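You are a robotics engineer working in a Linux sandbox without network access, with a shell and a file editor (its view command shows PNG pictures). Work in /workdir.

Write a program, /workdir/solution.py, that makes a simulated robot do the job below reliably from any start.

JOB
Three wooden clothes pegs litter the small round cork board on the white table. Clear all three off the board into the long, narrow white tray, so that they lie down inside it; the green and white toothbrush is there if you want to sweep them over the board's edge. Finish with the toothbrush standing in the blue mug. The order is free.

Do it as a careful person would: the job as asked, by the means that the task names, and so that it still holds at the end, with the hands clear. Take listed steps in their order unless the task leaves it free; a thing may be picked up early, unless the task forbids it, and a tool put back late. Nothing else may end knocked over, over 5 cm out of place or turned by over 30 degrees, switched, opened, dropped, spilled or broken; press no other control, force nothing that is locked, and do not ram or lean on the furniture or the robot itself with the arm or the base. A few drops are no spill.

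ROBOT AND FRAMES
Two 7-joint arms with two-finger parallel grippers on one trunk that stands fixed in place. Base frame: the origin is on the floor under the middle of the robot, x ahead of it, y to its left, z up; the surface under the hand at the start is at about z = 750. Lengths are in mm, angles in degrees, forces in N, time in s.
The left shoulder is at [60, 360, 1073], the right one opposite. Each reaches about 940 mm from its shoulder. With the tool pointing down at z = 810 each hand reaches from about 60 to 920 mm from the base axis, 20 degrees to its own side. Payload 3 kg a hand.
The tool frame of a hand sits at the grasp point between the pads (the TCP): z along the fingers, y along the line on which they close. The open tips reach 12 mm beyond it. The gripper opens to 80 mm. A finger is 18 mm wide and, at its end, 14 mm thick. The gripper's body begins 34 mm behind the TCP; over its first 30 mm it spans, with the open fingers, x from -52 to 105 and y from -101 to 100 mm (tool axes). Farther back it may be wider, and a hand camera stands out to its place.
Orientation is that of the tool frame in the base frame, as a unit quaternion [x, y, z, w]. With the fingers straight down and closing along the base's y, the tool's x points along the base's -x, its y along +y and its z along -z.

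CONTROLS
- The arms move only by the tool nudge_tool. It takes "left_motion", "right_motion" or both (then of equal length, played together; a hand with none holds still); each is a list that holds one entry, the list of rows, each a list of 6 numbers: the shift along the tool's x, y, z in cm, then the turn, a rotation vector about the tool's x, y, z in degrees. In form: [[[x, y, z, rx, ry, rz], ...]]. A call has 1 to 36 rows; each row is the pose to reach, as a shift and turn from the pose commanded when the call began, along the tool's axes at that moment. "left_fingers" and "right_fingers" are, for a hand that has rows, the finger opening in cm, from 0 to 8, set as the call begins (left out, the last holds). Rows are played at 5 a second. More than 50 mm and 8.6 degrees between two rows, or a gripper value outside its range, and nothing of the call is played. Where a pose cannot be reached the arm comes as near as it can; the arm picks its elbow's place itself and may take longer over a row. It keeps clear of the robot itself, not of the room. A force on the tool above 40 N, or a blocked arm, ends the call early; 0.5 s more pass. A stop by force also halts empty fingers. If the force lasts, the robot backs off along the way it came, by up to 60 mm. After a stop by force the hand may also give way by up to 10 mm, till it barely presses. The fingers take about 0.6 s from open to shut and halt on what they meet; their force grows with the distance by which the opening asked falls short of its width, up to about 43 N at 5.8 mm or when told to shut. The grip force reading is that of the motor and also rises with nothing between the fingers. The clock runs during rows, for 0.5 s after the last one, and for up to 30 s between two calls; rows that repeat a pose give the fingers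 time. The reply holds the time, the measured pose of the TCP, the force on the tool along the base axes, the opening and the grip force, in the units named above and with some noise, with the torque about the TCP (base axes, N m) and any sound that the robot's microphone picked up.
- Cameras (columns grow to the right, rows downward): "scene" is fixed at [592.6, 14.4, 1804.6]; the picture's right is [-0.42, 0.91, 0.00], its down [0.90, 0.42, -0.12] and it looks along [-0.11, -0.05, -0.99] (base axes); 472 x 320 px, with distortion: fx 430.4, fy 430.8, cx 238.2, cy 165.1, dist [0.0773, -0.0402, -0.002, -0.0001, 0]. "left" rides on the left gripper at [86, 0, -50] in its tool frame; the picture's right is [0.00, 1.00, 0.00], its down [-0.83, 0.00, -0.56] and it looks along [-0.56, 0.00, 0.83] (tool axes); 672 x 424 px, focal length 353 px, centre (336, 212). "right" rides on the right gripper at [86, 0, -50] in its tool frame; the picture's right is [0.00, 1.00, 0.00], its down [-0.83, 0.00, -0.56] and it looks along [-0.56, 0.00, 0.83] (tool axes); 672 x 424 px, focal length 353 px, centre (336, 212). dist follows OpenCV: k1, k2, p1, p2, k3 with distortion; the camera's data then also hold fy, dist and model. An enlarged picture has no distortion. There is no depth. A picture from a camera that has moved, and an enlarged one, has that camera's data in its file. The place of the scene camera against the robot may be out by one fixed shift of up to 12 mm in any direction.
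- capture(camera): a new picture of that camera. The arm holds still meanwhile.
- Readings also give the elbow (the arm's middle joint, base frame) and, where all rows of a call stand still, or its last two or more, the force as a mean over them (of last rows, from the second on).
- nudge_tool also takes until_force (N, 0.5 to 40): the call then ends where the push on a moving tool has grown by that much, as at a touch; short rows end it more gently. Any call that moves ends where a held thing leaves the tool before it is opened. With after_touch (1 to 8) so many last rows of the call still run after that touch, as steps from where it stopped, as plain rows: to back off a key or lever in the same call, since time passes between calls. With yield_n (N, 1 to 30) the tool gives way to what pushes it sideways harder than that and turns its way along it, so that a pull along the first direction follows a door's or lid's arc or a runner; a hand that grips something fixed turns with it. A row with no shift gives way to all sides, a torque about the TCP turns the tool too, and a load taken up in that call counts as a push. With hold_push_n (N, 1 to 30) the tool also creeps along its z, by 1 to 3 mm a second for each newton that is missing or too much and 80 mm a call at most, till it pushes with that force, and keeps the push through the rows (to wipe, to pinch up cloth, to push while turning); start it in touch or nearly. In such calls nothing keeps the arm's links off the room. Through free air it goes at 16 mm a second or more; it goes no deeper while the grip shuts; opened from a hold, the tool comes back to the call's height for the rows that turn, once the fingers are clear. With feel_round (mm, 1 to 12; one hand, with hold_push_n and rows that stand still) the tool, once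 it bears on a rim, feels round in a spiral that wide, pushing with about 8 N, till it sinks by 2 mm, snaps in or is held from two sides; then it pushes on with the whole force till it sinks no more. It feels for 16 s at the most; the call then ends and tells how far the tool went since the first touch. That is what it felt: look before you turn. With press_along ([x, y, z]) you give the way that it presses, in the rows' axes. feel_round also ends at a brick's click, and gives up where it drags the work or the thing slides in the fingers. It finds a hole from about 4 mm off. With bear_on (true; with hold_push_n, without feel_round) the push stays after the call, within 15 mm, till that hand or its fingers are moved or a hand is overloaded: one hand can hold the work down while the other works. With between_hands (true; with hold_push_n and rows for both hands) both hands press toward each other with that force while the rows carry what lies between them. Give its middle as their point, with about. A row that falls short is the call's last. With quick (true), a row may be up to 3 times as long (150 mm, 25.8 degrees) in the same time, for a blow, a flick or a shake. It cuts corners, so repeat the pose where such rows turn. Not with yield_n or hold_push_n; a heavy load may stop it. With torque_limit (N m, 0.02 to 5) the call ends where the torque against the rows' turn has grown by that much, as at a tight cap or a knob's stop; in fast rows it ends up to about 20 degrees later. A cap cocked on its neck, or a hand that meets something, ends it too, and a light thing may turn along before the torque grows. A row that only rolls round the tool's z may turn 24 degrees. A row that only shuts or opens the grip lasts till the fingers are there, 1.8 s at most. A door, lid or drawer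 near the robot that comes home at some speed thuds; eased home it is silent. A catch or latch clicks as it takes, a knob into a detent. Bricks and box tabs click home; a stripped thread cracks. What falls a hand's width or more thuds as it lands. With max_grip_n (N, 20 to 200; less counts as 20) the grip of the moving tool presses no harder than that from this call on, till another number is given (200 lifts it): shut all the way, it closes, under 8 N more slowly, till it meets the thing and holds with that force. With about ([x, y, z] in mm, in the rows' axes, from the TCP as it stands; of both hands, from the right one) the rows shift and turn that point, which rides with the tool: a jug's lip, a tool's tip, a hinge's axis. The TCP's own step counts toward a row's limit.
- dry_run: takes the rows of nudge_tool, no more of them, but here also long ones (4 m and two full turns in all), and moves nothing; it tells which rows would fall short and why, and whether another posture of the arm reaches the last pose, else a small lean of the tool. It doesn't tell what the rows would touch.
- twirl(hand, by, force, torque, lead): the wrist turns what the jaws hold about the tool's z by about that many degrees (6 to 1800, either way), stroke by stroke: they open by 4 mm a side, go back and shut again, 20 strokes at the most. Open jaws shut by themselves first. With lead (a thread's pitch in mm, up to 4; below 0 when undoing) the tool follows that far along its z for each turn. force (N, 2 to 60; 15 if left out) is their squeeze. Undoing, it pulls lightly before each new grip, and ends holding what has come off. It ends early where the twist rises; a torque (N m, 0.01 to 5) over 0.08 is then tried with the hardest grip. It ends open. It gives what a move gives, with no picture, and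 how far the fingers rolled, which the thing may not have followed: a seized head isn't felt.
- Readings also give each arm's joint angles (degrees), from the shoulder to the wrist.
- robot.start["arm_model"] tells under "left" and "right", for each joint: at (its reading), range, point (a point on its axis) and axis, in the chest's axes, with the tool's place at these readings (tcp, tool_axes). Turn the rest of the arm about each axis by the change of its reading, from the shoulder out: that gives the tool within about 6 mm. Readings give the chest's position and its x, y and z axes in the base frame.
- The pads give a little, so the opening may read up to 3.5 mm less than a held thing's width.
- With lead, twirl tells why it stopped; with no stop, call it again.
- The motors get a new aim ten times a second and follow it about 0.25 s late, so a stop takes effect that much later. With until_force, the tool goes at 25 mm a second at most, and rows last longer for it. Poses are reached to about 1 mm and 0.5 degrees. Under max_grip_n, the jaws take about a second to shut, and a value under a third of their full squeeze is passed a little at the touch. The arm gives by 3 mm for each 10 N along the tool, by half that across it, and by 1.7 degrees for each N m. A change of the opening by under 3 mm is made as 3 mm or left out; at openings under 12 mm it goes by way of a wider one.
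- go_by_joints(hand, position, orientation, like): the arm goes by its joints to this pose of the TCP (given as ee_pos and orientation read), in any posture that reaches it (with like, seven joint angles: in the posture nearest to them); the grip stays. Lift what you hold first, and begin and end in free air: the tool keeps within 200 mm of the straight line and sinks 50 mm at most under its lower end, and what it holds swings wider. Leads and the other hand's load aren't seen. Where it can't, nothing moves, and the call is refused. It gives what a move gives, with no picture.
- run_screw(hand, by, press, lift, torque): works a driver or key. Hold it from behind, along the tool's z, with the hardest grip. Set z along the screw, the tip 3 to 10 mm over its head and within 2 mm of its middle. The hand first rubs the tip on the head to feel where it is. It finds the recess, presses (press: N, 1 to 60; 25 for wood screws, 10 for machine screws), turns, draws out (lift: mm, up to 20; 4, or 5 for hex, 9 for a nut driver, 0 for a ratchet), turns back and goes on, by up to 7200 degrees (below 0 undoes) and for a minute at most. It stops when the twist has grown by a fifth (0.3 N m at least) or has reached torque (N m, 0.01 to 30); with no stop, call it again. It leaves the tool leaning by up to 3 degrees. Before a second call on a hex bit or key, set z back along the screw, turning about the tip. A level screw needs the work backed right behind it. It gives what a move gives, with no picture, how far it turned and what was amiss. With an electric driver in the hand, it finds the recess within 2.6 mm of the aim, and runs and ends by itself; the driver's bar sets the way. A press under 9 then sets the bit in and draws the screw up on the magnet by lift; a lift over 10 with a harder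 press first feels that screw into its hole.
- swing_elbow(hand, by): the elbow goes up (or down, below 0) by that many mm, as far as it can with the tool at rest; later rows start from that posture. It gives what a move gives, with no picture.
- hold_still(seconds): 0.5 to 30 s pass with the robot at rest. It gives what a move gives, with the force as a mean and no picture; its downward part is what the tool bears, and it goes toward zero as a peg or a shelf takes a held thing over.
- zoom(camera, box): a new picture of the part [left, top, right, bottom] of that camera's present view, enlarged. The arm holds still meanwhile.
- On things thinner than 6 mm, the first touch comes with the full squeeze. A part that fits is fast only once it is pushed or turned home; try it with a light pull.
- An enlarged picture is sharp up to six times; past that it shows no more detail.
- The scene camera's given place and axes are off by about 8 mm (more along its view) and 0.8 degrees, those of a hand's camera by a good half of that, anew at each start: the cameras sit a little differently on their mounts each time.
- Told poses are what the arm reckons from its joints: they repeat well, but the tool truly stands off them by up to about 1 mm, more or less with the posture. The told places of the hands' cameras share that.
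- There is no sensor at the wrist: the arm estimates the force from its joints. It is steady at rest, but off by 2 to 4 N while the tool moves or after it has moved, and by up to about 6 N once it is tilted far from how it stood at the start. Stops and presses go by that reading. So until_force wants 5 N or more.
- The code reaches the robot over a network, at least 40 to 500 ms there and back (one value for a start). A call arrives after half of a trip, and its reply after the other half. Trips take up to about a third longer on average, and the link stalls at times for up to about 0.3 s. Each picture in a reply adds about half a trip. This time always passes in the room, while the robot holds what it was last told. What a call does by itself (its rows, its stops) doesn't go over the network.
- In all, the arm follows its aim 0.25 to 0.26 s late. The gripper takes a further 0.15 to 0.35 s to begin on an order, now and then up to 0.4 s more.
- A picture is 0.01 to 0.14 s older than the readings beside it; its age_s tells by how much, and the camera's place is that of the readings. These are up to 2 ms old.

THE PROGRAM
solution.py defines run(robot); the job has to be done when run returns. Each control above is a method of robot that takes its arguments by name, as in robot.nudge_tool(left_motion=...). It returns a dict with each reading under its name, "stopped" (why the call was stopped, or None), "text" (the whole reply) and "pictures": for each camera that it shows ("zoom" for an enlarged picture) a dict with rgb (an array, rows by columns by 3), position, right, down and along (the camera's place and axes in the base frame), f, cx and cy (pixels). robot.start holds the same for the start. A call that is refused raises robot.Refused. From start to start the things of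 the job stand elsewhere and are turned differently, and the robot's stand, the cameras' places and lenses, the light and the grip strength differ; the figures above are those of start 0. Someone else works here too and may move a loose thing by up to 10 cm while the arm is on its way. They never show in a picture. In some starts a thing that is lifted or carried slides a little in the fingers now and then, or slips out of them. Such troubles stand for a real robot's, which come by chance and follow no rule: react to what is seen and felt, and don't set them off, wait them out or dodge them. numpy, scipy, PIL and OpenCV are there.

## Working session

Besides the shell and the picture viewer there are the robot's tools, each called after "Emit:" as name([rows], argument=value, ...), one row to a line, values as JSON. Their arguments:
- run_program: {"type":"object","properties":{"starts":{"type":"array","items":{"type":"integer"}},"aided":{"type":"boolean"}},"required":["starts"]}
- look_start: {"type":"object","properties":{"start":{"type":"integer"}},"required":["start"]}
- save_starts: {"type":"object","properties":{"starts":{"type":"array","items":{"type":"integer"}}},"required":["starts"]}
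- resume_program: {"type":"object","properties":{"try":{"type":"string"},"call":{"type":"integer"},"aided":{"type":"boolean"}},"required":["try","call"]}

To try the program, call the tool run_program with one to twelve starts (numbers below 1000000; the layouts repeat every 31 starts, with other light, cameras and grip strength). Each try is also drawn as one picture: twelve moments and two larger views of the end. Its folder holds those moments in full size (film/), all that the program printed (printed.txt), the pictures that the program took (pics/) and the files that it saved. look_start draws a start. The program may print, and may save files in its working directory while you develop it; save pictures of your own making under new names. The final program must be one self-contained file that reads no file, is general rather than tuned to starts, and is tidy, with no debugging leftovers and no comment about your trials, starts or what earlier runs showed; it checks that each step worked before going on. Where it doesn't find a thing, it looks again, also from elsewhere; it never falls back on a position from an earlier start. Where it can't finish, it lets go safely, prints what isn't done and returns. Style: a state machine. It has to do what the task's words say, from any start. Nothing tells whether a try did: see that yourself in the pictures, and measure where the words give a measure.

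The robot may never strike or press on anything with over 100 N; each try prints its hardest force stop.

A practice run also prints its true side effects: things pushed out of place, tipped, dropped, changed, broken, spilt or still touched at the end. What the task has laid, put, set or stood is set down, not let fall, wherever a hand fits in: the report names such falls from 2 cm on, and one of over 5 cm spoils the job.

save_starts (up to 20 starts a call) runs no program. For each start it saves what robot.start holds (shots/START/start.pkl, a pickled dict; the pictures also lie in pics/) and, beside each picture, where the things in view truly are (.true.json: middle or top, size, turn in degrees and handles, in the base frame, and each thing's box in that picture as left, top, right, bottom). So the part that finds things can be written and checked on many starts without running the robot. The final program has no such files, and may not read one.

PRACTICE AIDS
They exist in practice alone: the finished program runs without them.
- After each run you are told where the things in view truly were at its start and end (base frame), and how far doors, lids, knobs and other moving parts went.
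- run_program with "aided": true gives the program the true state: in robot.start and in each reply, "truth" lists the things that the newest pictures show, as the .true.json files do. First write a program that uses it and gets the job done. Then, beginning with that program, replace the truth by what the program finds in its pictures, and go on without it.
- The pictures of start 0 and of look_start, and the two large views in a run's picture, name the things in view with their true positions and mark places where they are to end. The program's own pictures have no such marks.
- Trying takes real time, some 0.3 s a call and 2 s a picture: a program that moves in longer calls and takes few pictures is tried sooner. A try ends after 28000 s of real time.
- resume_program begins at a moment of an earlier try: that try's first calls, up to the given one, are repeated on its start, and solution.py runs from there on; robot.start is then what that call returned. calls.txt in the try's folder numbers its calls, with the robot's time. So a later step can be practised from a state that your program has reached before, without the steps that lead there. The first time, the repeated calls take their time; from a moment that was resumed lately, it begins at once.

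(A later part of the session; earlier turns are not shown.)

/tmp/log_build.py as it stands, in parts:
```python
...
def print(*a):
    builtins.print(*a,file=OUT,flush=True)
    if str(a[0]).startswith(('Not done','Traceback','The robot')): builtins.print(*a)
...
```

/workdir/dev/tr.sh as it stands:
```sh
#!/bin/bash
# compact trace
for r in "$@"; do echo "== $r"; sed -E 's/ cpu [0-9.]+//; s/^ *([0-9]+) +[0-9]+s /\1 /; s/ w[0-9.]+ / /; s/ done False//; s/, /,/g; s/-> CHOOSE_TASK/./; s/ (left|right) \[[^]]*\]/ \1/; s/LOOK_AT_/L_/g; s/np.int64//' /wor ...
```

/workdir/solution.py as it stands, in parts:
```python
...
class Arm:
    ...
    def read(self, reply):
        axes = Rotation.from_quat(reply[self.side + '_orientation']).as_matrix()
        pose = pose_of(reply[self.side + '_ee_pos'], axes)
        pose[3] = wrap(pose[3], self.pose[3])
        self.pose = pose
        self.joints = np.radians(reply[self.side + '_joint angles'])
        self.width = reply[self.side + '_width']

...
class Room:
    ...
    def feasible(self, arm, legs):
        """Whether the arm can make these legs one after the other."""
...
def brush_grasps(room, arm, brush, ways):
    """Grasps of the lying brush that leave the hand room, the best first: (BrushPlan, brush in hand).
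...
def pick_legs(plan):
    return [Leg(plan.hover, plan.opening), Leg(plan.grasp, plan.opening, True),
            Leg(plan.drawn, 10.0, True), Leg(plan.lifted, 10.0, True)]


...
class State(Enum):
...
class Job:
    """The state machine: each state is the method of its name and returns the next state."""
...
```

Emit:
run_program(starts=[217,218,219,220,221,222,223,224,225,226,227,228])

```text
start 217: the program ran to its end; ended at 355 s after 201 calls; force stops 0; side effects: none; picture: runs/026_start217/film.png
truly, at the start (base frame, mm): clothes peg middle [666.0, 77.0, 784.0], turned 87.0 degrees; drip tray middle [647.0, 164.0, 761.0], turned 88.0 degrees; clothes peg middle [610.0, 79.0, 784.0], turned 87.0 degrees; clothes peg middle [638.0, 78.0, 784.0], turned 87.0 degrees; old toothbrush middle [516.0, -348.0, 758.0], turned 67.0 degrees; mug middle [581.0, -134.0, 797.0], turned -85.0 degrees; spray bottle trigger middle [636.0, -308.0, 975.0], turned to -0.0 degrees (shut 0.0, open 20.0); spray bottle middle [671.0, -320.0, 885.0], turned -20.0 degrees; blue cold water paddle middle [850.0, 398.0, 950.0], turned to -0.0 degrees (shut 0.0, open 20.0); measuring jug middle [675.0, -475.0, 822.0], turned -90.0 degrees; red hot water paddle middle [854.0, 500.0, 950.0], turned to -0.0 degrees (shut 0.0, open 20.0); dry dropping middle [711.0, 378.0, 752.0], turned -35.0 degrees; dispenser plug middle [770.0, -575.0, 930.0], turned 180.0 degrees; coaster middle [632.0, 76.0, 776.0], turned 87.0 degrees; water dispenser middle [990.0, 447.0, 942.0], turned -92.0 degrees
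truly, at the end (base frame, mm): clothes peg middle [658.0, 181.0, 758.0], turned -92.0 degrees; drip tray middle [647.0, 164.0, 761.0], turned 88.0 degrees; clothes peg middle [628.0, 185.0, 758.0], turned 89.0 degrees; clothes peg middle [641.0, 185.0, 758.0], turned 89.0 degrees; old toothbrush middle [587.0, -97.0, 838.0], turned 73.0 degrees; mug middle [581.0, -134.0, 797.0], turned -85.0 degrees; spray bottle trigger middle [636.0, -308.0, 975.0], turned to -0.0 degrees (shut 0.0, open 20.0); spray bottle middle [671.0, -320.0, 885.0], turned -20.0 degrees; measuring jug middle [675.0, -475.0, 822.0], turned -90.0 degrees; dispenser plug middle [770.0, -575.0, 930.0], turned 180.0 degrees
truly, parts that move: spray bottle trigger turns from 0 (shut) to 20 (open) degrees: -0 at the start, -0 to -0 on the way, -0 at the end; blue cold water paddle turns from 0 (shut) to 20 (open) degrees: -0 at the start, -0 to -0 on the way, -0 at the end; red hot water paddle turns from 0 (shut) to 20 (open) degrees: -0 at the start, -0 to -0 on the way, -0 at the end

start 218: the program ran to its end; ended at 233 s after 142 calls; force stops 0; side effects: none; picture: runs/026_start218/film.png
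truly, at the start (base frame, mm): clothes peg middle [532.0, 187.0, 784.0], turned -93.0 degrees; drip tray middle [552.0, 100.0, 761.0], turned -92.0 degrees; clothes peg middle [588.0, 184.0, 784.0], turned -93.0 degrees; clothes peg middle [560.0, 186.0, 784.0], turned -93.0 degrees; old toothbrush middle [435.0, -134.0, 758.0], turned -41.0 degrees; mug middle [658.0, 38.0, 797.0], turned 86.0 degrees; spray bottle trigger middle [580.0, -206.0, 975.0], turned to -0.0 degrees (shut 0.0, open 20.0); spray bottle middle [615.0, -218.0, 885.0], turned -20.0 degrees; coaster middle [566.0, 188.0, 776.0], turned -93.0 degrees; measuring jug middle [620.0, -373.0, 822.0], turned -90.0 degrees; blue cold water paddle middle [850.0, 348.0, 950.0], turned to -0.0 degrees (shut 0.0, open 20.0)
truly, at the end (base frame, mm): clothes peg middle [537.0, 85.0, 758.0], turned -90.0 degrees; drip tray middle [551.0, 99.0, 761.0], turned -92.0 degrees; clothes peg middle [568.0, 70.0, 758.0], turned -92.0 degrees; clothes peg middle [552.0, 76.0, 758.0], turned -92.0 degrees; old toothbrush middle [646.0, 3.0, 838.0], turned -117.0 degrees; mug middle [658.0, 38.0, 797.0], turned 86.0 degrees; spray bottle trigger middle [580.0, -206.0, 975.0], turned to -0.0 degrees (shut 0.0, open 20.0); spray bottle middle [615.0, -218.0, 885.0], turned -20.0 degrees; measuring jug middle [620.0, -373.0, 822.0], turned -90.0 degrees; coaster middle [566.0, 187.0, 776.0], turned -94.0 degrees
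truly, parts that move: spray bottle trigger turns from 0 (shut) to 20 (open) degrees: -0 at the start, -0 to -0 on the way, -0 at the end; blue cold water paddle turns from 0 (shut) to 20 (open) degrees: -0 at the start, -0 to -0 on the way, -0 at the end; red hot water paddle turns from 0 (shut) to 20 (open) degrees: -0 at the start, -0 to -0 on the way, -0 at the end

start 219: the program ran to its end; ended at 253 s after 142 calls; force stops 0; side effects: none; picture: runs/026_start219/film.png
truly, at the start (base frame, mm): clothes peg middle [407.0, 186.0, 784.0], turned -91.0 degrees; drip tray middle [430.0, 100.0, 761.0], turned -90.0 degrees; clothes peg middle [463.0, 186.0, 784.0], turned -91.0 degrees; clothes peg middle [435.0, 186.0, 784.0], turned -91.0 degrees; old toothbrush middle [399.0, -161.0, 758.0], turned -93.0 degrees; mug middle [577.0, -143.0, 797.0], turned 139.0 degrees; spray bottle trigger middle [461.0, -308.0, 975.0], turned to -0.0 degrees (shut 0.0, open 20.0); blue cold water paddle middle [850.0, 398.0, 950.0], turned to -0.0 degrees (shut 0.0, open 20.0); red hot water paddle middle [854.0, 500.0, 950.0], turned to -0.0 degrees (shut 0.0, open 20.0); spray bottle middle [496.0, -320.0, 885.0], turned -20.0 degrees; dry dropping middle [711.0, 378.0, 752.0], turned -35.0 degrees; coaster middle [441.0, 188.0, 776.0], turned -91.0 degrees; water dispenser middle [990.0, 447.0, 942.0], turned -92.0 degrees
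truly, at the end (base frame, mm): clothes peg middle [419.0, 82.0, 758.0], turned -90.0 degrees; drip tray middle [430.0, 99.0, 761.0], turned -90.0 degrees; clothes peg middle [449.0, 78.0, 758.0], turned -89.0 degrees; clothes peg middle [432.0, 73.0, 758.0], turned -90.0 degrees; old toothbrush middle [596.0, -136.0, 838.0], turned 75.0 degrees; mug middle [577.0, -143.0, 797.0], turned 139.0 degrees; spray bottle trigger middle [461.0, -308.0, 975.0], turned to -0.0 degrees (shut 0.0, open 20.0); spray bottle middle [496.0, -320.0, 885.0], turned -20.0 degrees; measuring jug middle [501.0, -475.0, 822.0], turned -90.0 degrees; coaster middle [441.0, 189.0, 776.0], turned -91.0 degrees; blue cold water paddle middle [850.0, 398.0, 950.0], turned to -0.0 degrees (shut 0.0, open 20.0); dispenser plug middle [770.0, -575.0, 930.0], turned 180.0 degrees
truly, parts that move: spray bottle trigger turns from 0 (shut) to 20 (open) degrees: -0 at the start, -0 to -0 on the way, -0 at the end; blue cold water paddle turns from 0 (shut) to 20 (open) degrees: -0 at the start, -0 to -0 on the way, -0 at the end; red hot water paddle turns from 0 (shut) to 20 (open) degrees: -0 at the start, -0 to -0 on the way, -0 at the end

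start 220: the program ran to its end; ended at 213 s after 143 calls; force stops 0; side effects: none; picture: runs/026_start220/film.png
truly, at the start (base frame, mm): clothes peg middle [682.0, 270.0, 784.0], turned -148.0 degrees; drip tray middle [621.0, 204.0, 761.0], turned -147.0 degrees; clothes peg middle [711.0, 223.0, 784.0], turned -148.0 degrees; clothes peg middle [696.0, 246.0, 784.0], turned -148.0 degrees; old toothbrush middle [457.0, -43.0, 758.0], turned 31.0 degrees; mug middle [698.0, -19.0, 797.0], turned -5.0 degrees; spray bottle trigger middle [630.0, -155.0, 975.0], turned to -0.0 degrees (shut 0.0, open 20.0); spray bottle middle [665.0, -167.0, 885.0], turned -20.0 degrees; measuring jug middle [670.0, -322.0, 822.0], turned -90.0 degrees; coaster middle [702.0, 243.0, 776.0], turned -148.0 degrees; blue cold water paddle middle [900.0, 398.0, 950.0], turned to -0.0 degrees (shut 0.0, open 20.0)
truly, at the end (base frame, mm): clothes peg middle [602.0, 203.0, 758.0], turned -147.0 degrees; drip tray middle [621.0, 204.0, 761.0], turned -147.0 degrees; clothes peg middle [614.0, 176.0, 758.0], turned -147.0 degrees; clothes peg middle [606.0, 190.0, 758.0], turned -147.0 degrees; old toothbrush middle [700.0, -20.0, 838.0], turned -13.0 degrees; mug middle [698.0, -19.0, 797.0], turned -5.0 degrees; spray bottle trigger middle [630.0, -155.0, 975.0], turned to -0.0 degrees (shut 0.0, open 20.0); measuring jug middle [670.0, -322.0, 822.0], turned -90.0 degrees; spray bottle middle [665.0, -167.0, 885.0], turned -20.0 degrees
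truly, parts that move: spray bottle trigger turns from 0 (shut) to 20 (open) degrees: -0 at the start, -0 to -0 on the way, -0 at the end; blue cold water paddle turns from 0 (shut) to 20 (open) degrees: -0 at the start, -0 to -0 on the way, -0 at the end; red hot water paddle turns from 0 (shut) to 20 (open) degrees: -0 at the start, -0 to -0 on the way, -0 at the end

start 221: the program ran to its end; ended at 332 s after 171 calls; force stops 0; side effects: none; picture: runs/026_start221/film.png
truly, at the start (base frame, mm): clothes peg middle [562.0, -49.0, 784.0], turned 27.0 degrees; drip tray middle [628.0, 12.0, 761.0], turned 28.0 degrees; clothes peg middle [536.0, 1.0, 784.0], turned 27.0 degrees; clothes peg middle [549.0, -24.0, 784.0], turned 27.0 degrees; old toothbrush middle [472.0, -400.0, 758.0], turned 45.0 degrees; mug middle [599.0, -208.0, 797.0], turned -25.0 degrees; spray bottle trigger middle [610.0, -408.0, 975.0], turned to -0.0 degrees (shut 0.0, open 20.0); spray bottle middle [645.0, -420.0, 885.0], turned -20.0 degrees; blue cold water paddle middle [850.0, 298.0, 950.0], turned to -0.0 degrees (shut 0.0, open 20.0); red hot water paddle middle [854.0, 401.0, 950.0], turned to -0.0 degrees (shut 0.0, open 20.0); measuring jug middle [649.0, -575.0, 822.0], turned -90.0 degrees; coaster middle [544.0, -20.0, 776.0], turned 27.0 degrees; dispenser plug middle [770.0, -675.0, 930.0], turned 180.0 degrees
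truly, at the end (base frame, mm): clothes peg middle [657.0, 13.0, 758.0], turned 32.0 degrees; drip tray middle [629.0, 12.0, 761.0], turned 28.0 degrees; clothes peg middle [638.0, 39.0, 758.0], turned 29.0 degrees; clothes peg middle [647.0, 25.0, 758.0], turned 29.0 degrees; old toothbrush middle [587.0, -180.0, 838.0], turned 75.0 degrees; mug middle [599.0, -208.0, 797.0], turned -25.0 degrees; spray bottle trigger middle [610.0, -408.0, 975.0], turned to -0.0 degrees (shut 0.0, open 20.0); spray bottle middle [645.0, -420.0, 885.0], turned -20.0 degrees; blue cold water paddle middle [850.0, 298.0, 950.0], turned to -0.0 degrees (shut 0.0, open 20.0); red hot water paddle middle [854.0, 401.0, 950.0], turned to -0.0 degrees (shut 0.0, open 20.0)
truly, parts that move: spray bottle trigger turns from 0 (shut) to 20 (open) degrees: -0 at the start, -0 to -0 on the way, -0 at the end; blue cold water paddle turns from 0 (shut) to 20 (open) degrees: -0 at the start, -0 to -0 on the way, -0 at the end; red hot water paddle turns from 0 (shut) to 20 (open) degrees: -0 at the start, -0 to -0 on the way, -0 at the end

start 222: the program ran to its end; ended at 243 s after 143 calls; force stops 0; side effects: none; picture: runs/026_start222/film.png
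truly, at the start (base frame, mm): clothes peg middle [655.0, 87.0, 784.0], turned 173.0 degrees; drip tray middle [566.0, 73.0, 761.0], turned 174.0 degrees; clothes peg middle [648.0, 31.0, 784.0], turned 173.0 degrees; clothes peg middle [651.0, 59.0, 784.0], turned 173.0 degrees; old toothbrush middle [332.0, -184.0, 758.0], turned -101.0 degrees; mug middle [673.0, -164.0, 797.0], turned 125.0 degrees; spray bottle trigger middle [482.0, -358.0, 975.0], turned to -0.0 degrees (shut 0.0, open 20.0); spray bottle middle [517.0, -370.0, 885.0], turned -20.0 degrees; coaster middle [653.0, 53.0, 776.0], turned 173.0 degrees; measuring jug middle [521.0, -525.0, 822.0], turned -90.0 degrees
truly, at the end (base frame, mm): clothes peg middle [550.0, 87.0, 758.0], turned 177.0 degrees; drip tray middle [566.0, 73.0, 761.0], turned 174.0 degrees; clothes peg middle [543.0, 56.0, 758.0], turned 174.0 degrees; clothes peg middle [541.0, 72.0, 758.0], turned 176.0 degrees; old toothbrush middle [685.0, -199.0, 838.0], turned -89.0 degrees; mug middle [673.0, -164.0, 797.0], turned 125.0 degrees; spray bottle trigger middle [482.0, -358.0, 975.0], turned to -0.0 degrees (shut 0.0, open 20.0); spray bottle middle [517.0, -370.0, 885.0], turned -20.0 degrees; measuring jug middle [521.0, -525.0, 822.0], turned -90.0 degrees
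truly, parts that move: spray bottle trigger turns from 0 (shut) to 20 (open) degrees: -0 at the start, -0 to -0 on the way, -0 at the end; red hot water paddle turns from 0 (shut) to 20 (open) degrees: -0 at the start, -0 to -0 on the way, -0 at the end; blue cold water paddle turns from 0 (shut) to 20 (open) degrees: -0 at the start, -0 to -0 on the way, -0 at the end

start 223: the program ran to its end; ended at 266 s after 142 calls; force stops 0; side effects: none; picture: runs/026_start223/film.png
truly, at the start (base frame, mm): clothes peg middle [688.0, 285.0, 784.0], turned -115.0 degrees; drip tray middle [674.0, 196.0, 761.0], turned -114.0 degrees; clothes peg middle [739.0, 261.0, 784.0], turned -115.0 degrees; clothes peg middle [714.0, 273.0, 784.0], turned -115.0 degrees; old toothbrush middle [475.0, -294.0, 758.0], turned -118.0 degrees; mug middle [602.0, -63.0, 797.0], turned -105.0 degrees; spray bottle trigger middle [580.0, -277.0, 975.0], turned to -0.0 degrees (shut 0.0, open 20.0); spray bottle middle [615.0, -289.0, 885.0], turned -20.0 degrees; blue cold water paddle middle [850.0, 398.0, 950.0], turned to -0.0 degrees (shut 0.0, open 20.0); red hot water paddle middle [854.0, 500.0, 950.0], turned to -0.0 degrees (shut 0.0, open 20.0); coaster middle [720.0, 273.0, 776.0], turned -115.0 degrees
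truly, at the end (base frame, mm): clothes peg middle [652.0, 185.0, 758.0], turned -110.0 degrees; drip tray middle [675.0, 196.0, 761.0], turned -114.0 degrees; clothes peg middle [682.0, 169.0, 758.0], turned -113.0 degrees; clothes peg middle [665.0, 171.0, 758.0], turned -111.0 degrees; old toothbrush middle [606.0, -26.0, 838.0], turned 89.0 degrees; mug middle [602.0, -63.0, 797.0], turned -105.0 degrees; spray bottle trigger middle [580.0, -277.0, 975.0], turned to -0.0 degrees (shut 0.0, open 20.0); spray bottle middle [615.0, -289.0, 885.0], turned -20.0 degrees; measuring jug middle [620.0, -445.0, 822.0], turned -90.0 degrees; blue cold water paddle middle [850.0, 398.0, 950.0], turned to -0.0 degrees (shut 0.0, open 20.0); dispenser plug middle [770.0, -575.0, 930.0], turned 180.0 degrees
truly, parts that move: spray bottle trigger turns from 0 (shut) to 20 (open) degrees: -0 at the start, -0 to -0 on the way, -0 at the end; blue cold water paddle turns from 0 (shut) to 20 (open) degrees: -0 at the start, -0 to -0 on the way, -0 at the end; red hot water paddle turns from 0 (shut) to 20 (open) degrees: -0 at the start, -0 to -0 on the way, -0 at the end

start 224: the program ran to its end; ended at 277 s after 159 calls; force stops 0; side effects: none; picture: runs/026_start224/film.png
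truly, at the start (base frame, mm): clothes peg middle [729.0, 42.0, 784.0], turned 119.0 degrees; drip tray middle [666.0, 106.0, 761.0], turned 120.0 degrees; clothes peg middle [680.0, 15.0, 784.0], turned 119.0 degrees; clothes peg middle [705.0, 28.0, 784.0], turned 119.0 degrees; old toothbrush middle [470.0, -299.0, 758.0], turned 132.0 degrees; mug middle [699.0, -219.0, 797.0], turned -80.0 degrees; spray bottle trigger middle [660.0, -358.0, 975.0], turned to -0.0 degrees (shut 0.0, open 20.0); blue cold water paddle middle [850.0, 348.0, 950.0], turned to -0.0 degrees (shut 0.0, open 20.0); spray bottle middle [695.0, -370.0, 885.0], turned -20.0 degrees; red hot water paddle middle [854.0, 451.0, 950.0], turned to -0.0 degrees (shut 0.0, open 20.0); coaster middle [701.0, 23.0, 776.0], turned 119.0 degrees; dry dropping middle [711.0, 328.0, 752.0], turned -35.0 degrees
truly, at the end (base frame, mm): clothes peg middle [667.0, 126.0, 758.0], turned 120.0 degrees; drip tray middle [666.0, 106.0, 761.0], turned 120.0 degrees; clothes peg middle [639.0, 114.0, 758.0], turned 120.0 degrees; clothes peg middle [654.0, 121.0, 758.0], turned 120.0 degrees; old toothbrush middle [713.0, -211.0, 837.0], turned -28.0 degrees; mug middle [699.0, -219.0, 797.0], turned -80.0 degrees; spray bottle trigger middle [660.0, -358.0, 975.0], turned to -0.0 degrees (shut 0.0, open 20.0); spray bottle middle [695.0, -370.0, 885.0], turned -20.0 degrees
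truly, parts that move: spray bottle trigger turns from 0 (shut) to 20 (open) degrees: -0 at the start, -0 to -0 on the way, -0 at the end; blue cold water paddle turns from 0 (shut) to 20 (open) degrees: -0 at the start, -0 to -0 on the way, -0 at the end; red hot water paddle turns from 0 (shut) to 20 (open) degrees: -0 at the start, -0 to -0 on the way, -0 at the end

start 225: the program ran to its end; ended at 242 s after 145 calls; force stops 0; side effects: none; picture: runs/026_start225/film.png
truly, at the start (base frame, mm): clothes peg middle [626.0, 44.0, 784.0], turned 94.0 degrees; drip tray middle [596.0, 128.0, 761.0], turned 95.0 degrees; clothes peg middle [570.0, 40.0, 784.0], turned 94.0 degrees; clothes peg middle [598.0, 42.0, 784.0], turned 94.0 degrees; old toothbrush middle [309.0, -191.0, 758.0], turned 88.0 degrees; mug middle [667.0, -103.0, 797.0], turned 44.0 degrees; spray bottle trigger middle [580.0, -264.0, 975.0], turned to -0.0 degrees (shut 0.0, open 20.0); spray bottle middle [615.0, -276.0, 885.0], turned -20.0 degrees; blue cold water paddle middle [850.0, 348.0, 950.0], turned to -0.0 degrees (shut 0.0, open 20.0); measuring jug middle [620.0, -432.0, 822.0], turned -90.0 degrees; coaster middle [593.0, 39.0, 776.0], turned 94.0 degrees; dry dropping middle [711.0, 328.0, 752.0], turned -35.0 degrees; red hot water paddle middle [854.0, 450.0, 950.0], turned to -0.0 degrees (shut 0.0, open 20.0); water dispenser middle [990.0, 397.0, 942.0], turned -92.0 degrees
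truly, at the end (base frame, mm): clothes peg middle [611.0, 144.0, 758.0], turned -83.0 degrees; drip tray middle [596.0, 128.0, 761.0], turned 95.0 degrees; clothes peg middle [577.0, 149.0, 758.0], turned 96.0 degrees; clothes peg middle [596.0, 151.0, 758.0], turned 96.0 degrees; old toothbrush middle [671.0, -125.0, 838.0], turned -31.0 degrees; mug middle [667.0, -103.0, 797.0], turned 44.0 degrees; spray bottle trigger middle [580.0, -264.0, 975.0], turned to -0.0 degrees (shut 0.0, open 20.0); spray bottle middle [615.0, -276.0, 885.0], turned -20.0 degrees; measuring jug middle [620.0, -432.0, 822.0], turned -90.0 degrees; blue cold water paddle middle [850.0, 348.0, 950.0], turned to -0.0 degrees (shut 0.0, open 20.0)
truly, parts that move: spray bottle trigger turns from 0 (shut) to 20 (open) degrees: -0 at the start, -0 to -0 on the way, -0 at the end; blue cold water paddle turns from 0 (shut) to 20 (open) degrees: -0 at the start, -0 to -0 on the way, -0 at the end; red hot water paddle turns from 0 (shut) to 20 (open) degrees: -0 at the start, -0 to -0 on the way, -0 at the end

start 226: the program ran to its end; ended at 236 s after 132 calls; force stops 0; side effects: none; picture: runs/026_start226/film.png
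truly, at the start (base frame, mm): clothes peg middle [587.0, 103.0, 784.0], turned -130.0 degrees; drip tray middle [550.0, 22.0, 761.0], turned -129.0 degrees; clothes peg middle [630.0, 68.0, 784.0], turned -130.0 degrees; clothes peg middle [608.0, 85.0, 784.0], turned -130.0 degrees; old toothbrush middle [374.0, -208.0, 758.0], turned 172.0 degrees; mug middle [629.0, -198.0, 797.0], turned 115.0 degrees; spray bottle middle [487.0, -420.0, 885.0], turned -20.0 degrees; blue cold water paddle middle [850.0, 298.0, 950.0], turned to -0.0 degrees (shut 0.0, open 20.0); coaster middle [614.0, 83.0, 776.0], turned -130.0 degrees; red hot water paddle middle [854.0, 400.0, 950.0], turned to -0.0 degrees (shut 0.0, open 20.0)
truly, at the end (base frame, mm): clothes peg middle [525.0, 4.0, 758.0], turned -127.0 degrees; drip tray middle [549.0, 20.0, 761.0], turned -129.0 degrees; clothes peg middle [535.0, -33.0, 758.0], turned -129.0 degrees; clothes peg middle [539.0, -2.0, 758.0], turned -130.0 degrees; old toothbrush middle [643.0, -195.0, 838.0], turned 77.0 degrees; mug middle [629.0, -198.0, 797.0], turned 115.0 degrees; spray bottle trigger middle [452.0, -408.0, 975.0], turned to -0.0 degrees (shut 0.0, open 20.0); spray bottle middle [487.0, -420.0, 885.0], turned -20.0 degrees; measuring jug middle [492.0, -575.0, 822.0], turned -90.0 degrees; blue cold water paddle middle [850.0, 298.0, 950.0], turned to -0.0 degrees (shut 0.0, open 20.0)
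truly, parts that move: blue cold water paddle turns from 0 (shut) to 20 (open) degrees: -0 at the start, -0 to -0 on the way, -0 at the end; red hot water paddle turns from 0 (shut) to 20 (open) degrees: -0 at the start, -0 to -0 on the way, -0 at the end; spray bottle trigger turns from 0 (shut) to 20 (open) degrees: -0 at the start, -0 to -0 on the way, -0 at the end

start 227: the program ran to its end; ended at 217 s after 120 calls; force stops 0; side effects: none; picture: runs/026_start227/film.png
truly, at the start (base frame, mm): clothes peg middle [682.0, 180.0, 784.0], turned -177.0 degrees; drip tray middle [597.0, 151.0, 761.0], turned -176.0 degrees; clothes peg middle [685.0, 124.0, 784.0], turned -177.0 degrees; clothes peg middle [683.0, 152.0, 784.0], turned -177.0 degrees; old toothbrush middle [321.0, -69.0, 758.0], turned 86.0 degrees; mug middle [594.0, -135.0, 797.0], turned 165.0 degrees; spray bottle middle [573.0, -370.0, 885.0], turned -20.0 degrees; blue cold water paddle middle [850.0, 348.0, 950.0], turned to -0.0 degrees (shut 0.0, open 20.0); red hot water paddle middle [854.0, 450.0, 950.0], turned to -0.0 degrees (shut 0.0, open 20.0); coaster middle [686.0, 146.0, 776.0], turned -177.0 degrees; measuring jug middle [577.0, -525.0, 822.0], turned -90.0 degrees
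truly, at the end (base frame, mm): clothes peg middle [581.0, 164.0, 758.0], turned -174.0 degrees; drip tray middle [597.0, 151.0, 761.0], turned -176.0 degrees; clothes peg middle [572.0, 131.0, 758.0], turned -175.0 degrees; clothes peg middle [575.0, 146.0, 758.0], turned -178.0 degrees; old toothbrush middle [616.0, -121.0, 838.0], turned 74.0 degrees; mug middle [594.0, -135.0, 797.0], turned 165.0 degrees; spray bottle trigger middle [538.0, -358.0, 975.0], turned to -0.0 degrees (shut 0.0, open 20.0); spray bottle middle [573.0, -370.0, 885.0], turned -20.0 degrees; measuring jug middle [577.0, -525.0, 822.0], turned -90.0 degrees
truly, parts that move: blue cold water paddle turns from 0 (shut) to 20 (open) degrees: -0 at the start, -0 to -0 on the way, -0 at the end; red hot water paddle turns from 0 (shut) to 20 (open) degrees: -0 at the start, -0 to -0 on the way, -0 at the end; spray bottle trigger turns from 0 (shut) to 20 (open) degrees: -0 at the start, -0 to -0 on the way, -0 at the end

start 228: the program ran to its end; ended at 216 s after 142 calls; force stops 0; side effects: none; picture: runs/026_start228/film.png
truly, at the start (base frame, mm): clothes peg middle [614.0, 109.0, 784.0], turned -115.0 degrees; drip tray middle [598.0, 20.0, 761.0], turned -114.0 degrees; clothes peg middle [665.0, 85.0, 784.0], turned -115.0 degrees; clothes peg middle [639.0, 97.0, 784.0], turned -115.0 degrees; old toothbrush middle [507.0, -347.0, 758.0], turned 64.0 degrees; mug middle [657.0, -207.0, 797.0], turned -112.0 degrees; spray bottle trigger middle [630.0, -350.0, 975.0], turned to -0.0 degrees (shut 0.0, open 20.0); spray bottle middle [665.0, -362.0, 885.0], turned -20.0 degrees; coaster middle [646.0, 96.0, 776.0], turned -115.0 degrees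; blue cold water paddle middle [900.0, 298.0, 950.0], turned to -0.0 degrees (shut 0.0, open 20.0); measuring jug middle [670.0, -517.0, 822.0], turned -90.0 degrees; red hot water paddle middle [904.0, 401.0, 950.0], turned to -0.0 degrees (shut 0.0, open 20.0)
truly, at the end (base frame, mm): clothes peg middle [581.0, 12.0, 758.0], turned -114.0 degrees; drip tray middle [598.0, 18.0, 761.0], turned -114.0 degrees; clothes peg middle [605.0, -9.0, 758.0], turned -114.0 degrees; clothes peg middle [590.0, -2.0, 758.0], turned -115.0 degrees; old toothbrush middle [681.0, -201.0, 838.0], turned -31.0 degrees; mug middle [657.0, -207.0, 797.0], turned -112.0 degrees; spray bottle trigger middle [630.0, -350.0, 975.0], turned to -0.0 degrees (shut 0.0, open 20.0); spray bottle middle [665.0, -362.0, 885.0], turned -20.0 degrees; measuring jug middle [670.0, -517.0, 822.0], turned -90.0 degrees
truly, parts that move: spray bottle trigger turns from 0 (shut) to 20 (open) degrees: -0 at the start, -0 to -0 on the way, -0 at the end; blue cold water paddle turns from 0 (shut) to 20 (open) degrees: -0 at the start, -0 to -0 on the way, -0 at the end; red hot water paddle turns from 0 (shut) to 20 (open) degrees: -0 at the start, -0 to -0 on the way, -0 at the end
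```

```bash
cd /workdir && for s in 217 221 224 226; do N=34 dev/tr.sh 026_start$s | cut -c1-170; done; grep -c "SURVEY ->" runs/026_*/trace.txt | sed 's/.*start//; s/.trace.txt//' | tr '\n' ' '; grep -h "!!" runs/026_*/trace.txt | cut -c1-150
```

```text
== 026_start217
20 L_PEGS -> PICK_PEG left tray [647,163,88] 0[-87,-22,784,-1,0] 0[-86,6,784,-1,0] 0[-86,34,784,-1,0] (90,0,0,0) fall 0
40 L_PEGS -> PICK_PEG left tray [647,163,88] 0[21,19,758,0,0] 0[-86,-22,784,-1,0] 0[-86,6,784,-1,0] (90,0,0,0) fall 0
59 L_PEGS -> PICK_PEG left tray [647,163,88] 0[21,19,758,0,0] 0[21,2,758,0,0] 0[-86,-22,784,-1,0] (90,0,0,-15) fall 5
79 L_PEGS . left tray [647,163,89] 0[18,-11,758,180,0] 0[21,20,758,0,0] 0[22,7,758,0,0]
86 L_BRUSH -> CHOOSE_GRASP right brush [516,-349,754,67,0]
93 CHOOSE_GRASP -> PICK_BRUSH right plan_shift ([512,-358,763,67,0,0],[-10,0,8],38,[0,0])
94 PICK_BRUSH . right 
100 L_BRUSH . right brush [522,-428,754,65,0]
106 L_BRUSH . right brush [521,-429,754,66,0]
126 L_BRUSH -> CHOOSE_GRASP right brush [522,-428,754,65,0]
132 CHOOSE_GRASP -> PICK_BRUSH right plan_shift ([505,-463,765,65,-12,0],[-40,0,10],38,[0,0])
142 LAY_BRUSH . right brush [408,80,755,0,0]
148 L_BRUSH -> CHOOSE_GRASP right brush [408,80,754,-1,0]
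154 CHOOSE_GRASP -> PICK_BRUSH right plan_brush ([432,80,766,-1,28,0],[24,0,11],38,[0,0])
  !! call 163 PICK_BRUSH stopped in row 5 (right hand): the held thing left the tool; the commanded pose is now the measured one [432.1,79.8,790.7] [0.1,-0.8,-0.2] 0.0
154 PICK_BRUSH . right 
166 L_BRUSH -> CHOOSE_GRASP right brush [411,81,754,0,0]
172 CHOOSE_GRASP -> PICK_BRUSH right plan_brush ([436,81,766,0,28,0],[24,0,11],38,[0,0])
181 L_MUG -> CARRY_BRUSH right mug [578,-117,276] held [16,0,21,-28]
194 CHECK_MUG . right brush [584,-101,838,75,73] done True
== 026_start221
20 L_PEGS -> PICK_PEG right tray [628,10,28] 0[-87,-22,784,-1,0] 0[-86,6,784,-1,0] 0[-86,34,784,-1,0] (90,0,0,0) fall 0
39 L_PEGS -> PICK_PEG right tray [628,11,29] 0[21,19,758,0,0] 0[-87,-21,784,-1,0] 0[-86,6,784,-2,0] (90,0,0,0) fall 0
58 L_PEGS -> PICK_PEG right tray [628,11,28] 0[23,4,758,0,0] 0[21,20,758,0,0] 0[-87,-21,784,-1,0] (90,0,0,0) fall 5
77 L_PEGS . right tray [629,11,28] 0[25,-12,758,4,0] 0[20,20,758,0,0] 0[22,4,758,1,0]
83 L_BRUSH -> CHOOSE_GRASP right brush [471,-400,754,45,0]
89 CHOOSE_GRASP -> PICK_BRUSH right plan_shift ([464,-408,765,45,20,0],[-11,0,11],38,[0,0])
99 LAY_BRUSH . right brush [410,160,755,0,0]
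105 L_BRUSH -> CHOOSE_GRASP right brush [410,158,754,1,0]
111 CHOOSE_GRASP -> PICK_BRUSH right plan_brush ([434,158,766,1,28,0],[24,0,11],38,[0,0])
  !! call 121 L_MUG stopped in row 6 (right hand): the held thing left the tool; the commanded pose is now the measured one [451.1,41.6,855.6] [-3.0,0.6,-2.9] 0.0
124 CHECK_MUG . right brush [432,75,754,20,0]
130 L_PEGS . right tray [629,11,28] 0[25,-13,758,4,0] 0[20,20,758,0,0] 0[22,4,758,1,0]
136 L_BRUSH -> CHOOSE_GRASP right brush [435,75,754,20,0]
142 CHOOSE_GRASP -> PICK_BRUSH right plan_brush ([458,84,766,20,28,0],[24,0,11],38,[0,0])
151 L_MUG -> CARRY_BRUSH right mug [582,-201,-25] held [16,0,21,-28]
164 CHECK_MUG . right brush [584,-183,838,79,72] done True
== 026_start224
20 L_PEGS -> PICK_PEG left tray [666,104,120] 0[-86,-23,784,-1,0] 0[-86,5,784,-1,0] 0[-85,33,784,-1,0] (90,0,0,0) fall 0
41 L_PEGS -> PICK_PEG left tray [666,104,120] 0[21,20,758,-1,0] 0[-86,-22,784,-1,0] 0[-85,6,784,-1,0] (90,0,0,0) fall 0
62 L_PEGS -> PICK_PEG left tray [666,104,120] 0[21,19,758,0,0] 0[20,2,758,0,0] 0[-86,-23,784,-1,0] (90,0,0,0) fall 9
83 L_PEGS . left tray [666,105,121] 0[21,20,758,-1,0] 0[17,-11,758,-1,0] 0[19,3,758,-1,0]
90 L_BRUSH -> CHOOSE_GRASP right brush [472,-300,754,132,0]
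97 CHOOSE_GRASP -> PICK_BRUSH right plan_brush ([456,-282,766,132,28,0],[24,0,11],38,[0,0])
  !! call 107 L_MUG stopped in row 7 (right hand): the held thing left the tool; the commanded pose is now the measured one [509.1,-244.3,836.9] [0.5,1.2,0.6] 0.0
110 CHECK_MUG . right brush [512,-267,754,97,0]
116 L_PEGS . left tray [666,104,120] 0[21,19,758,0,0] 0[20,2,758,0,0] 0[18,-11,758,0,0]
123 L_BRUSH -> CHOOSE_GRASP right brush [504,-276,754,103,0]
130 CHOOSE_GRASP -> PICK_BRUSH right plan_brush ([496,-240,766,103,28,0],[37,0,11],38,[0,0])
139 L_MUG -> CARRY_BRUSH right mug [696,-202,280] held [28,0,27,-28]
152 CHECK_MUG . right brush [709,-210,845,-36,75] done True
== 026_start226
20 L_PEGS -> PICK_PEG left tray [547,22,232] 0[-88,-20,784,-1,0] 0[-87,8,784,-2,0] 1[-82,28,785,-1,0] (90,0,0,0) fall 0
27 PICK_PEG . left 
30 L_PEGS -> PICK_PEG left tray [548,21,232] 0[-87,-21,784,-1,0] 0[-86,35,784,-1,0] 0[-87,7,784,-1,0] (90,0,0,15) fall 0
49 L_PEGS -> PICK_PEG left tray [548,20,232] 0[50,22,758,0,0] 0[-88,-21,784,-1,0] 0[-87,6,784,-1,0] (90,0,0,0) fall 0
68 L_PEGS -> PICK_PEG left tray [547,20,232] 0[49,22,758,0,0] 0[23,7,758,-2,0] 0[-88,-22,784,-1,0] (90,0,0,0) fall 0
87 L_PEGS . left tray [547,20,232] 0[23,7,758,-1,0] 0[50,22,758,0,0] 0[27,-8,758,1,0]
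93 L_BRUSH -> CHOOSE_GRASP right brush [375,-208,754,172,0]
100 CHOOSE_GRASP -> PICK_BRUSH right plan_brush ([351,-205,766,172,28,0],[24,0,11],38,[0,0])
109 L_MUG -> CARRY_BRUSH right mug [638,-214,475] held [16,0,21,-28]
125 CHECK_MUG . right brush [640,-198,839,90,66] done True
217:1 218:1 219:1 220:1 221:1 222:1 223:1 224:1 225:1 226:1 227:1 228:1   !! call 163 PICK_BRUSH stopped in row 5 (right hand): the held thing left the tool; the commanded pose is now the measured one [432.1, 79.8, 790.7] 
  !! call 121 LOOK_AT_MUG stopped in row 6 (right hand): the held thing left the tool; the commanded pose is now the measured one [451.1, 41.6, 855.6]
  !! call 107 LOOK_AT_MUG stopped in row 7 (right hand): the held thing left the tool; the commanded pose is now the measured one [509.1, -244.3, 836.
```

```bash
cd /workdir && python - <<'EOF'
import glob,re
from collections import Counter
C=Counter()
for f in sorted(glob.glob('runs/0*/trace.txt')):
    run=f.split('/')[1]
    if run[:3] not in('011','014','019','022','024','025','026'): continue
    kind=None; w=None; n=0
    for l in open(f):
        m=re.search(r'CHOOSE_GRASP -> PICK_BRUSH.*(plan_\w+)',l)
        if m: kind=m.group(1)
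        m=re.search(r'PICK_BRUSH -> (LOOK_AT_MUG|LAY_BRUSH).* w([\d.]+)',l)
        if m: C[kind]+=1; w=m.group(2); n+=1
        if 'PICK_PEG -> PLACE' in l: C['peg']+=1
        if 'left the tool' in l:
            print(run,kind,'pick',n,'w',w,re.sub(r'stopped in|the held.*measured one','',l.strip())[:110]); C['slip',kind]+=1
print(C)
EOF
grep -h "PICK_BRUSH -> LOOK_AT_MUG" runs/02[2456]*/trace.txt | sed -E 's/.* w([0-9.]+) .*/\1/' | sort -n | uniq -c | tr '\n' ' '
```

```text
011_start61 plan_brush pick 1 w 8.3 !! call 103 LOOK_AT_MUG  row 21 (right hand):  [604.2, -69.2, 919.4] [1.2, 1.1, -2.4] 0.0
014_start45 plan_brush pick 1 w 7.8 !! call 99 LOOK_AT_MUG  row 16 (right hand):  [446.5, -330.8, 1000.6] [0.2, -0.1, -0.6] 0.0
022_start70 plan_brush pick 1 w 7.9 !! call 103 LOOK_AT_MUG  row 4 (right hand):  [391.6, -141.7, 834.0] [0.6, -0.4, 1.3] 0.0
022_start74 plan_brush pick 1 w 7.8 !! call 119 LOOK_AT_MUG  row 20 (right hand):  [487.6, -241.9, 882.7] [-0.4, -1.7, -1.9] 0.0
022_start74 plan_brush pick 2 w 7.8 !! call 152 LOOK_AT_MUG  row 6 (right hand):  [559.7, -210.6, 868.0] [-1.0, -0.6, -3.3] 0.0
025_start201 plan_brush pick 2 w 8.1 !! call 125 LOOK_AT_MUG  row 4 (left hand):  [546.0, -2.4, 833.1] [1.2, 1.0, -0.6] 0.0
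025_start204 plan_brush pick 1 w 7.8 !! call 103 LOOK_AT_MUG  row 11 (left hand):  [586.4, -166.2, 878.6] [0.5, -0.8, -1.2] 0.0
025_start211 plan_brush pick 2 w 8.6 !! call 123 LOOK_AT_MUG  row 4 (right hand):  [490.3, -46.1, 849.4] [0.5, -0.9, -0.4] 0.0
026_start217 plan_brush pick 1 w 13.9 !! call 163 PICK_BRUSH  row 5 (right hand):  [432.1, 79.8, 790.7] [0.1, -0.8, -0.2] 0.0
026_start221 plan_brush pick 2 w 8.1 !! call 121 LOOK_AT_MUG  row 6 (right hand):  [451.1, 41.6, 855.6] [-3.0, 0.6, -2.9] 0.0
026_start224 plan_brush pick 1 w 8.4 !! call 107 LOOK_AT_MUG  row 7 (right hand):  [509.1, -244.3, 836.9] [0.5, 1.2, 0.6] 0.0
Counter({'peg': 228, 'plan_brush': 86, 'plan_shift': 26, ('slip', 'plan_brush'): 11})
      1 6.7       1 7.2      10 7.8       3 7.9       5 8.0      10 8.1       4 8.2       5 8.3       6 8.4       1 8.5       1 8.6       1 8.8 
```

```bash
cd /workdir && cp solution.py /tmp/log026.py && cat >> solution.py <<'EOF'
_pb=plan_brush
def plan_brush(room, arm, brush):
    old=_pb(room,arm,brush)
    if old is None: return None
    for plan, held in brush_grasps(room, arm, brush, [(-8,28,0,0,0)]):
        if room.feasible(arm, pick_legs(plan)): return plan, held
    print('kept neck grasp'); return old
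def _carry(self):
    self.arm.read(self.robot.hold_still(seconds=3)); print('still held',self.arm.width); return State.FINISH
Job.carry_brush=_carry
Job.check_mug=lambda self: State.FINISH
EOF
```

```text
(no output)
```

Emit:
run_program(starts=[204,224,70,201,221], aided=true)

```text
start 204: the program ran to its end; ended at 213 s after 113 calls; force stops 0; side effects: none; picture: runs/027_start204/film.png
truly, at the start (base frame, mm): clothes peg middle [471.0, 102.0, 784.0], turned -18.0 degrees; drip tray middle [561.0, 98.0, 761.0], turned -17.0 degrees; clothes peg middle [488.0, 156.0, 784.0], turned -18.0 degrees; clothes peg middle [480.0, 129.0, 784.0], turned -18.0 degrees; old toothbrush middle [532.0, -237.0, 758.0], turned -168.0 degrees; mug middle [708.0, -188.0, 797.0], turned -90.0 degrees; spray bottle trigger middle [608.0, -358.0, 975.0], turned to -0.0 degrees (shut 0.0, open 20.0); blue cold water paddle middle [800.0, 348.0, 950.0], turned to -0.0 degrees (shut 0.0, open 20.0); coaster middle [479.0, 135.0, 776.0], turned -18.0 degrees; spray bottle middle [643.0, -370.0, 885.0], turned -20.0 degrees; dry dropping middle [661.0, 328.0, 752.0], turned -35.0 degrees; red hot water paddle middle [804.0, 450.0, 950.0], turned to -0.0 degrees (shut 0.0, open 20.0)
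truly, at the end (base frame, mm): clothes peg middle [576.0, 84.0, 758.0], turned -16.0 degrees; drip tray middle [560.0, 99.0, 761.0], turned -17.0 degrees; clothes peg middle [587.0, 111.0, 758.0], turned -16.0 degrees; clothes peg middle [587.0, 94.0, 758.0], turned -17.0 degrees; old toothbrush middle [715.0, -73.0, 758.0], turned -34.0 degrees; mug middle [708.0, -188.0, 797.0], turned -90.0 degrees; spray bottle trigger middle [608.0, -358.0, 975.0], turned to -0.0 degrees (shut 0.0, open 20.0); spray bottle middle [643.0, -370.0, 885.0], turned -20.0 degrees; blue cold water paddle middle [800.0, 348.0, 950.0], turned to -0.0 degrees (shut 0.0, open 20.0); red hot water paddle middle [804.0, 450.0, 950.0], turned to -0.0 degrees (shut 0.0, open 20.0); measuring jug middle [648.0, -525.0, 822.0], turned -90.0 degrees; dispenser plug middle [720.0, -625.0, 930.0], turned 180.0 degrees
truly, parts that move: spray bottle trigger turns from 0 (shut) to 20 (open) degrees: -0 at the start, -0 to -0 on the way, -0 at the end; blue cold water paddle turns from 0 (shut) to 20 (open) degrees: -0 at the start, -0 to -0 on the way, -0 at the end; red hot water paddle turns from 0 (shut) to 20 (open) degrees: -0 at the start, -0 to -0 on the way, -0 at the end
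Not done: the toothbrush was not seen standing in the mug.

start 224: the program ran to its end; ended at 200 s after 111 calls; force stops 0; side effects: none; picture: runs/027_start224/film.png
truly, at the start (base frame, mm): clothes peg middle [729.0, 42.0, 784.0], turned 119.0 degrees; drip tray middle [666.0, 106.0, 761.0], turned 120.0 degrees; clothes peg middle [680.0, 15.0, 784.0], turned 119.0 degrees; clothes peg middle [705.0, 28.0, 784.0], turned 119.0 degrees; old toothbrush middle [470.0, -299.0, 758.0], turned 132.0 degrees; mug middle [699.0, -219.0, 797.0], turned -80.0 degrees; spray bottle trigger middle [660.0, -358.0, 975.0], turned to -0.0 degrees (shut 0.0, open 20.0); blue cold water paddle middle [850.0, 348.0, 950.0], turned to -0.0 degrees (shut 0.0, open 20.0); spray bottle middle [695.0, -370.0, 885.0], turned -20.0 degrees; red hot water paddle middle [854.0, 451.0, 950.0], turned to -0.0 degrees (shut 0.0, open 20.0); coaster middle [701.0, 23.0, 776.0], turned 119.0 degrees; dry dropping middle [711.0, 328.0, 752.0], turned -35.0 degrees
truly, at the end (base frame, mm): clothes peg middle [669.0, 126.0, 758.0], turned 122.0 degrees; drip tray middle [666.0, 105.0, 761.0], turned 120.0 degrees; clothes peg middle [639.0, 112.0, 758.0], turned 120.0 degrees; clothes peg middle [653.0, 121.0, 758.0], turned 121.0 degrees; old toothbrush middle [506.0, -262.0, 758.0], turned 109.0 degrees; mug middle [699.0, -219.0, 797.0], turned -80.0 degrees; spray bottle trigger middle [660.0, -358.0, 975.0], turned to -0.0 degrees (shut 0.0, open 20.0); spray bottle middle [695.0, -370.0, 885.0], turned -20.0 degrees
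truly, parts that move: spray bottle trigger turns from 0 (shut) to 20 (open) degrees: -0 at the start, -0 to -0 on the way, -0 at the end; blue cold water paddle turns from 0 (shut) to 20 (open) degrees: -0 at the start, -0 to -0 on the way, -0 at the end; red hot water paddle turns from 0 (shut) to 20 (open) degrees: -0 at the start, -0 to -0 on the way, -0 at the end
Not done: the three pegs were not all seen lying in the tray.
Not done: the toothbrush was not seen standing in the mug.

start 70: the program ran to its end; ended at 218 s after 113 calls; force stops 0; side effects: none; picture: runs/027_start70/film.png
truly, at the start (base frame, mm): clothes peg middle [626.0, 44.0, 784.0], turned 94.0 degrees; drip tray middle [596.0, 128.0, 761.0], turned 95.0 degrees; clothes peg middle [570.0, 40.0, 784.0], turned 94.0 degrees; clothes peg middle [598.0, 42.0, 784.0], turned 94.0 degrees; old toothbrush middle [309.0, -191.0, 758.0], turned 88.0 degrees; mug middle [667.0, -103.0, 797.0], turned 44.0 degrees; spray bottle trigger middle [580.0, -264.0, 975.0], turned to -0.0 degrees (shut 0.0, open 20.0); spray bottle middle [615.0, -276.0, 885.0], turned -20.0 degrees; blue cold water paddle middle [850.0, 348.0, 950.0], turned to -0.0 degrees (shut 0.0, open 20.0); measuring jug middle [620.0, -432.0, 822.0], turned -90.0 degrees; coaster middle [593.0, 39.0, 776.0], turned 94.0 degrees; red hot water paddle middle [854.0, 450.0, 950.0], turned to -0.0 degrees (shut 0.0, open 20.0); dry dropping middle [711.0, 328.0, 752.0], turned -35.0 degrees; dispenser plug middle [770.0, -625.0, 930.0], turned 180.0 degrees; water dispenser middle [990.0, 397.0, 942.0], turned -92.0 degrees
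truly, at the end (base frame, mm): clothes peg middle [607.0, 146.0, 758.0], turned -82.0 degrees; drip tray middle [596.0, 128.0, 761.0], turned 95.0 degrees; clothes peg middle [576.0, 155.0, 758.0], turned 96.0 degrees; clothes peg middle [594.0, 152.0, 759.0], turned 98.0 degrees; old toothbrush middle [605.0, -45.0, 758.0], turned 22.0 degrees; mug middle [667.0, -103.0, 797.0], turned 44.0 degrees; spray bottle trigger middle [580.0, -264.0, 975.0], turned to -0.0 degrees (shut 0.0, open 20.0); spray bottle middle [615.0, -276.0, 885.0], turned -20.0 degrees; measuring jug middle [620.0, -432.0, 822.0], turned -90.0 degrees; blue cold water paddle middle [850.0, 348.0, 950.0], turned to -0.0 degrees (shut 0.0, open 20.0)
truly, parts that move: spray bottle trigger turns from 0 (shut) to 20 (open) degrees: -0 at the start, -0 to -0 on the way, -0 at the end; blue cold water paddle turns from 0 (shut) to 20 (open) degrees: -0 at the start, -0 to -0 on the way, -0 at the end; red hot water paddle turns from 0 (shut) to 20 (open) degrees: -0 at the start, -0 to -0 on the way, -0 at the end
Not done: the toothbrush was not seen standing in the mug.

start 201: the program ran to its end; ended at 254 s after 135 calls; force stops 0; side effects: none; picture: runs/027_start201/film.png
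truly, at the start (base frame, mm): clothes peg middle [576.0, 294.0, 784.0], turned -91.0 degrees; drip tray middle [599.0, 207.0, 761.0], turned -90.0 degrees; clothes peg middle [632.0, 294.0, 784.0], turned -91.0 degrees; clothes peg middle [604.0, 294.0, 784.0], turned -91.0 degrees; old toothbrush middle [684.0, -28.0, 758.0], turned -14.0 degrees; mug middle [734.0, 96.0, 797.0], turned 19.0 degrees; spray bottle trigger middle [630.0, -199.0, 975.0], turned to -0.0 degrees (shut 0.0, open 20.0); spray bottle middle [665.0, -211.0, 885.0], turned -20.0 degrees; coaster middle [610.0, 296.0, 776.0], turned -91.0 degrees; red hot water paddle middle [904.0, 450.0, 950.0], turned to -0.0 degrees (shut 0.0, open 20.0); blue cold water paddle middle [900.0, 348.0, 950.0], turned to -0.0 degrees (shut 0.0, open 20.0); dry dropping middle [761.0, 328.0, 752.0], turned -35.0 degrees; measuring jug middle [670.0, -367.0, 822.0], turned -90.0 degrees
truly, at the end (base frame, mm): clothes peg middle [588.0, 189.0, 758.0], turned -89.0 degrees; drip tray middle [599.0, 207.0, 761.0], turned -90.0 degrees; clothes peg middle [617.0, 185.0, 758.0], turned -90.0 degrees; clothes peg middle [603.0, 181.0, 758.0], turned -89.0 degrees; old toothbrush middle [729.0, 173.0, 758.0], turned -24.0 degrees; mug middle [734.0, 96.0, 797.0], turned 19.0 degrees; spray bottle trigger middle [630.0, -199.0, 975.0], turned to -0.0 degrees (shut 0.0, open 20.0); spray bottle middle [665.0, -211.0, 885.0], turned -20.0 degrees; measuring jug middle [670.0, -367.0, 822.0], turned -90.0 degrees; coaster middle [610.0, 296.0, 776.0], turned -91.0 degrees
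truly, parts that move: spray bottle trigger turns from 0 (shut) to 20 (open) degrees: -0 at the start, -0 to -0 on the way, -0 at the end; red hot water paddle turns from 0 (shut) to 20 (open) degrees: -0 at the start, -0 to -0 on the way, -0 at the end; blue cold water paddle turns from 0 (shut) to 20 (open) degrees: -0 at the start, -0 to -0 on the way, -0 at the end
Not done: the toothbrush was not seen standing in the mug.

start 221: the program ran to its end; ended at 291 s after 133 calls; force stops 0; side effects: none; picture: runs/027_start221/film.png
truly, at the start (base frame, mm): clothes peg middle [562.0, -49.0, 784.0], turned 27.0 degrees; drip tray middle [628.0, 12.0, 761.0], turned 28.0 degrees; clothes peg middle [536.0, 1.0, 784.0], turned 27.0 degrees; clothes peg middle [549.0, -24.0, 784.0], turned 27.0 degrees; old toothbrush middle [472.0, -400.0, 758.0], turned 45.0 degrees; mug middle [599.0, -208.0, 797.0], turned -25.0 degrees; spray bottle trigger middle [610.0, -408.0, 975.0], turned to -0.0 degrees (shut 0.0, open 20.0); spray bottle middle [645.0, -420.0, 885.0], turned -20.0 degrees; blue cold water paddle middle [850.0, 298.0, 950.0], turned to -0.0 degrees (shut 0.0, open 20.0); red hot water paddle middle [854.0, 401.0, 950.0], turned to -0.0 degrees (shut 0.0, open 20.0); measuring jug middle [649.0, -575.0, 822.0], turned -90.0 degrees; coaster middle [544.0, -20.0, 776.0], turned 27.0 degrees; dispenser plug middle [770.0, -675.0, 930.0], turned 180.0 degrees
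truly, at the end (base frame, mm): clothes peg middle [650.0, 7.0, 758.0], turned -152.0 degrees; drip tray middle [629.0, 12.0, 761.0], turned 28.0 degrees; clothes peg middle [638.0, 37.0, 758.0], turned 28.0 degrees; clothes peg middle [648.0, 23.0, 758.0], turned 28.0 degrees; old toothbrush middle [539.0, -122.0, 758.0], turned 16.0 degrees; mug middle [599.0, -208.0, 797.0], turned -25.0 degrees; spray bottle trigger middle [610.0, -408.0, 975.0], turned to -0.0 degrees (shut 0.0, open 20.0); spray bottle middle [645.0, -420.0, 885.0], turned -20.0 degrees; blue cold water paddle middle [850.0, 298.0, 950.0], turned to -0.0 degrees (shut 0.0, open 20.0); red hot water paddle middle [854.0, 401.0, 950.0], turned to -0.0 degrees (shut 0.0, open 20.0)
truly, parts that move: spray bottle trigger turns from 0 (shut) to 20 (open) degrees: -0 at the start, -0 to -0 on the way, -0 at the end; blue cold water paddle turns from 0 (shut) to 20 (open) degrees: -0 at the start, -0 to -0 on the way, -0 at the end; red hot water paddle turns from 0 (shut) to 20 (open) degrees: -0 at the start, -0 to -0 on the way, -0 at the end
Not done: the toothbrush was not seen standing in the mug.
```

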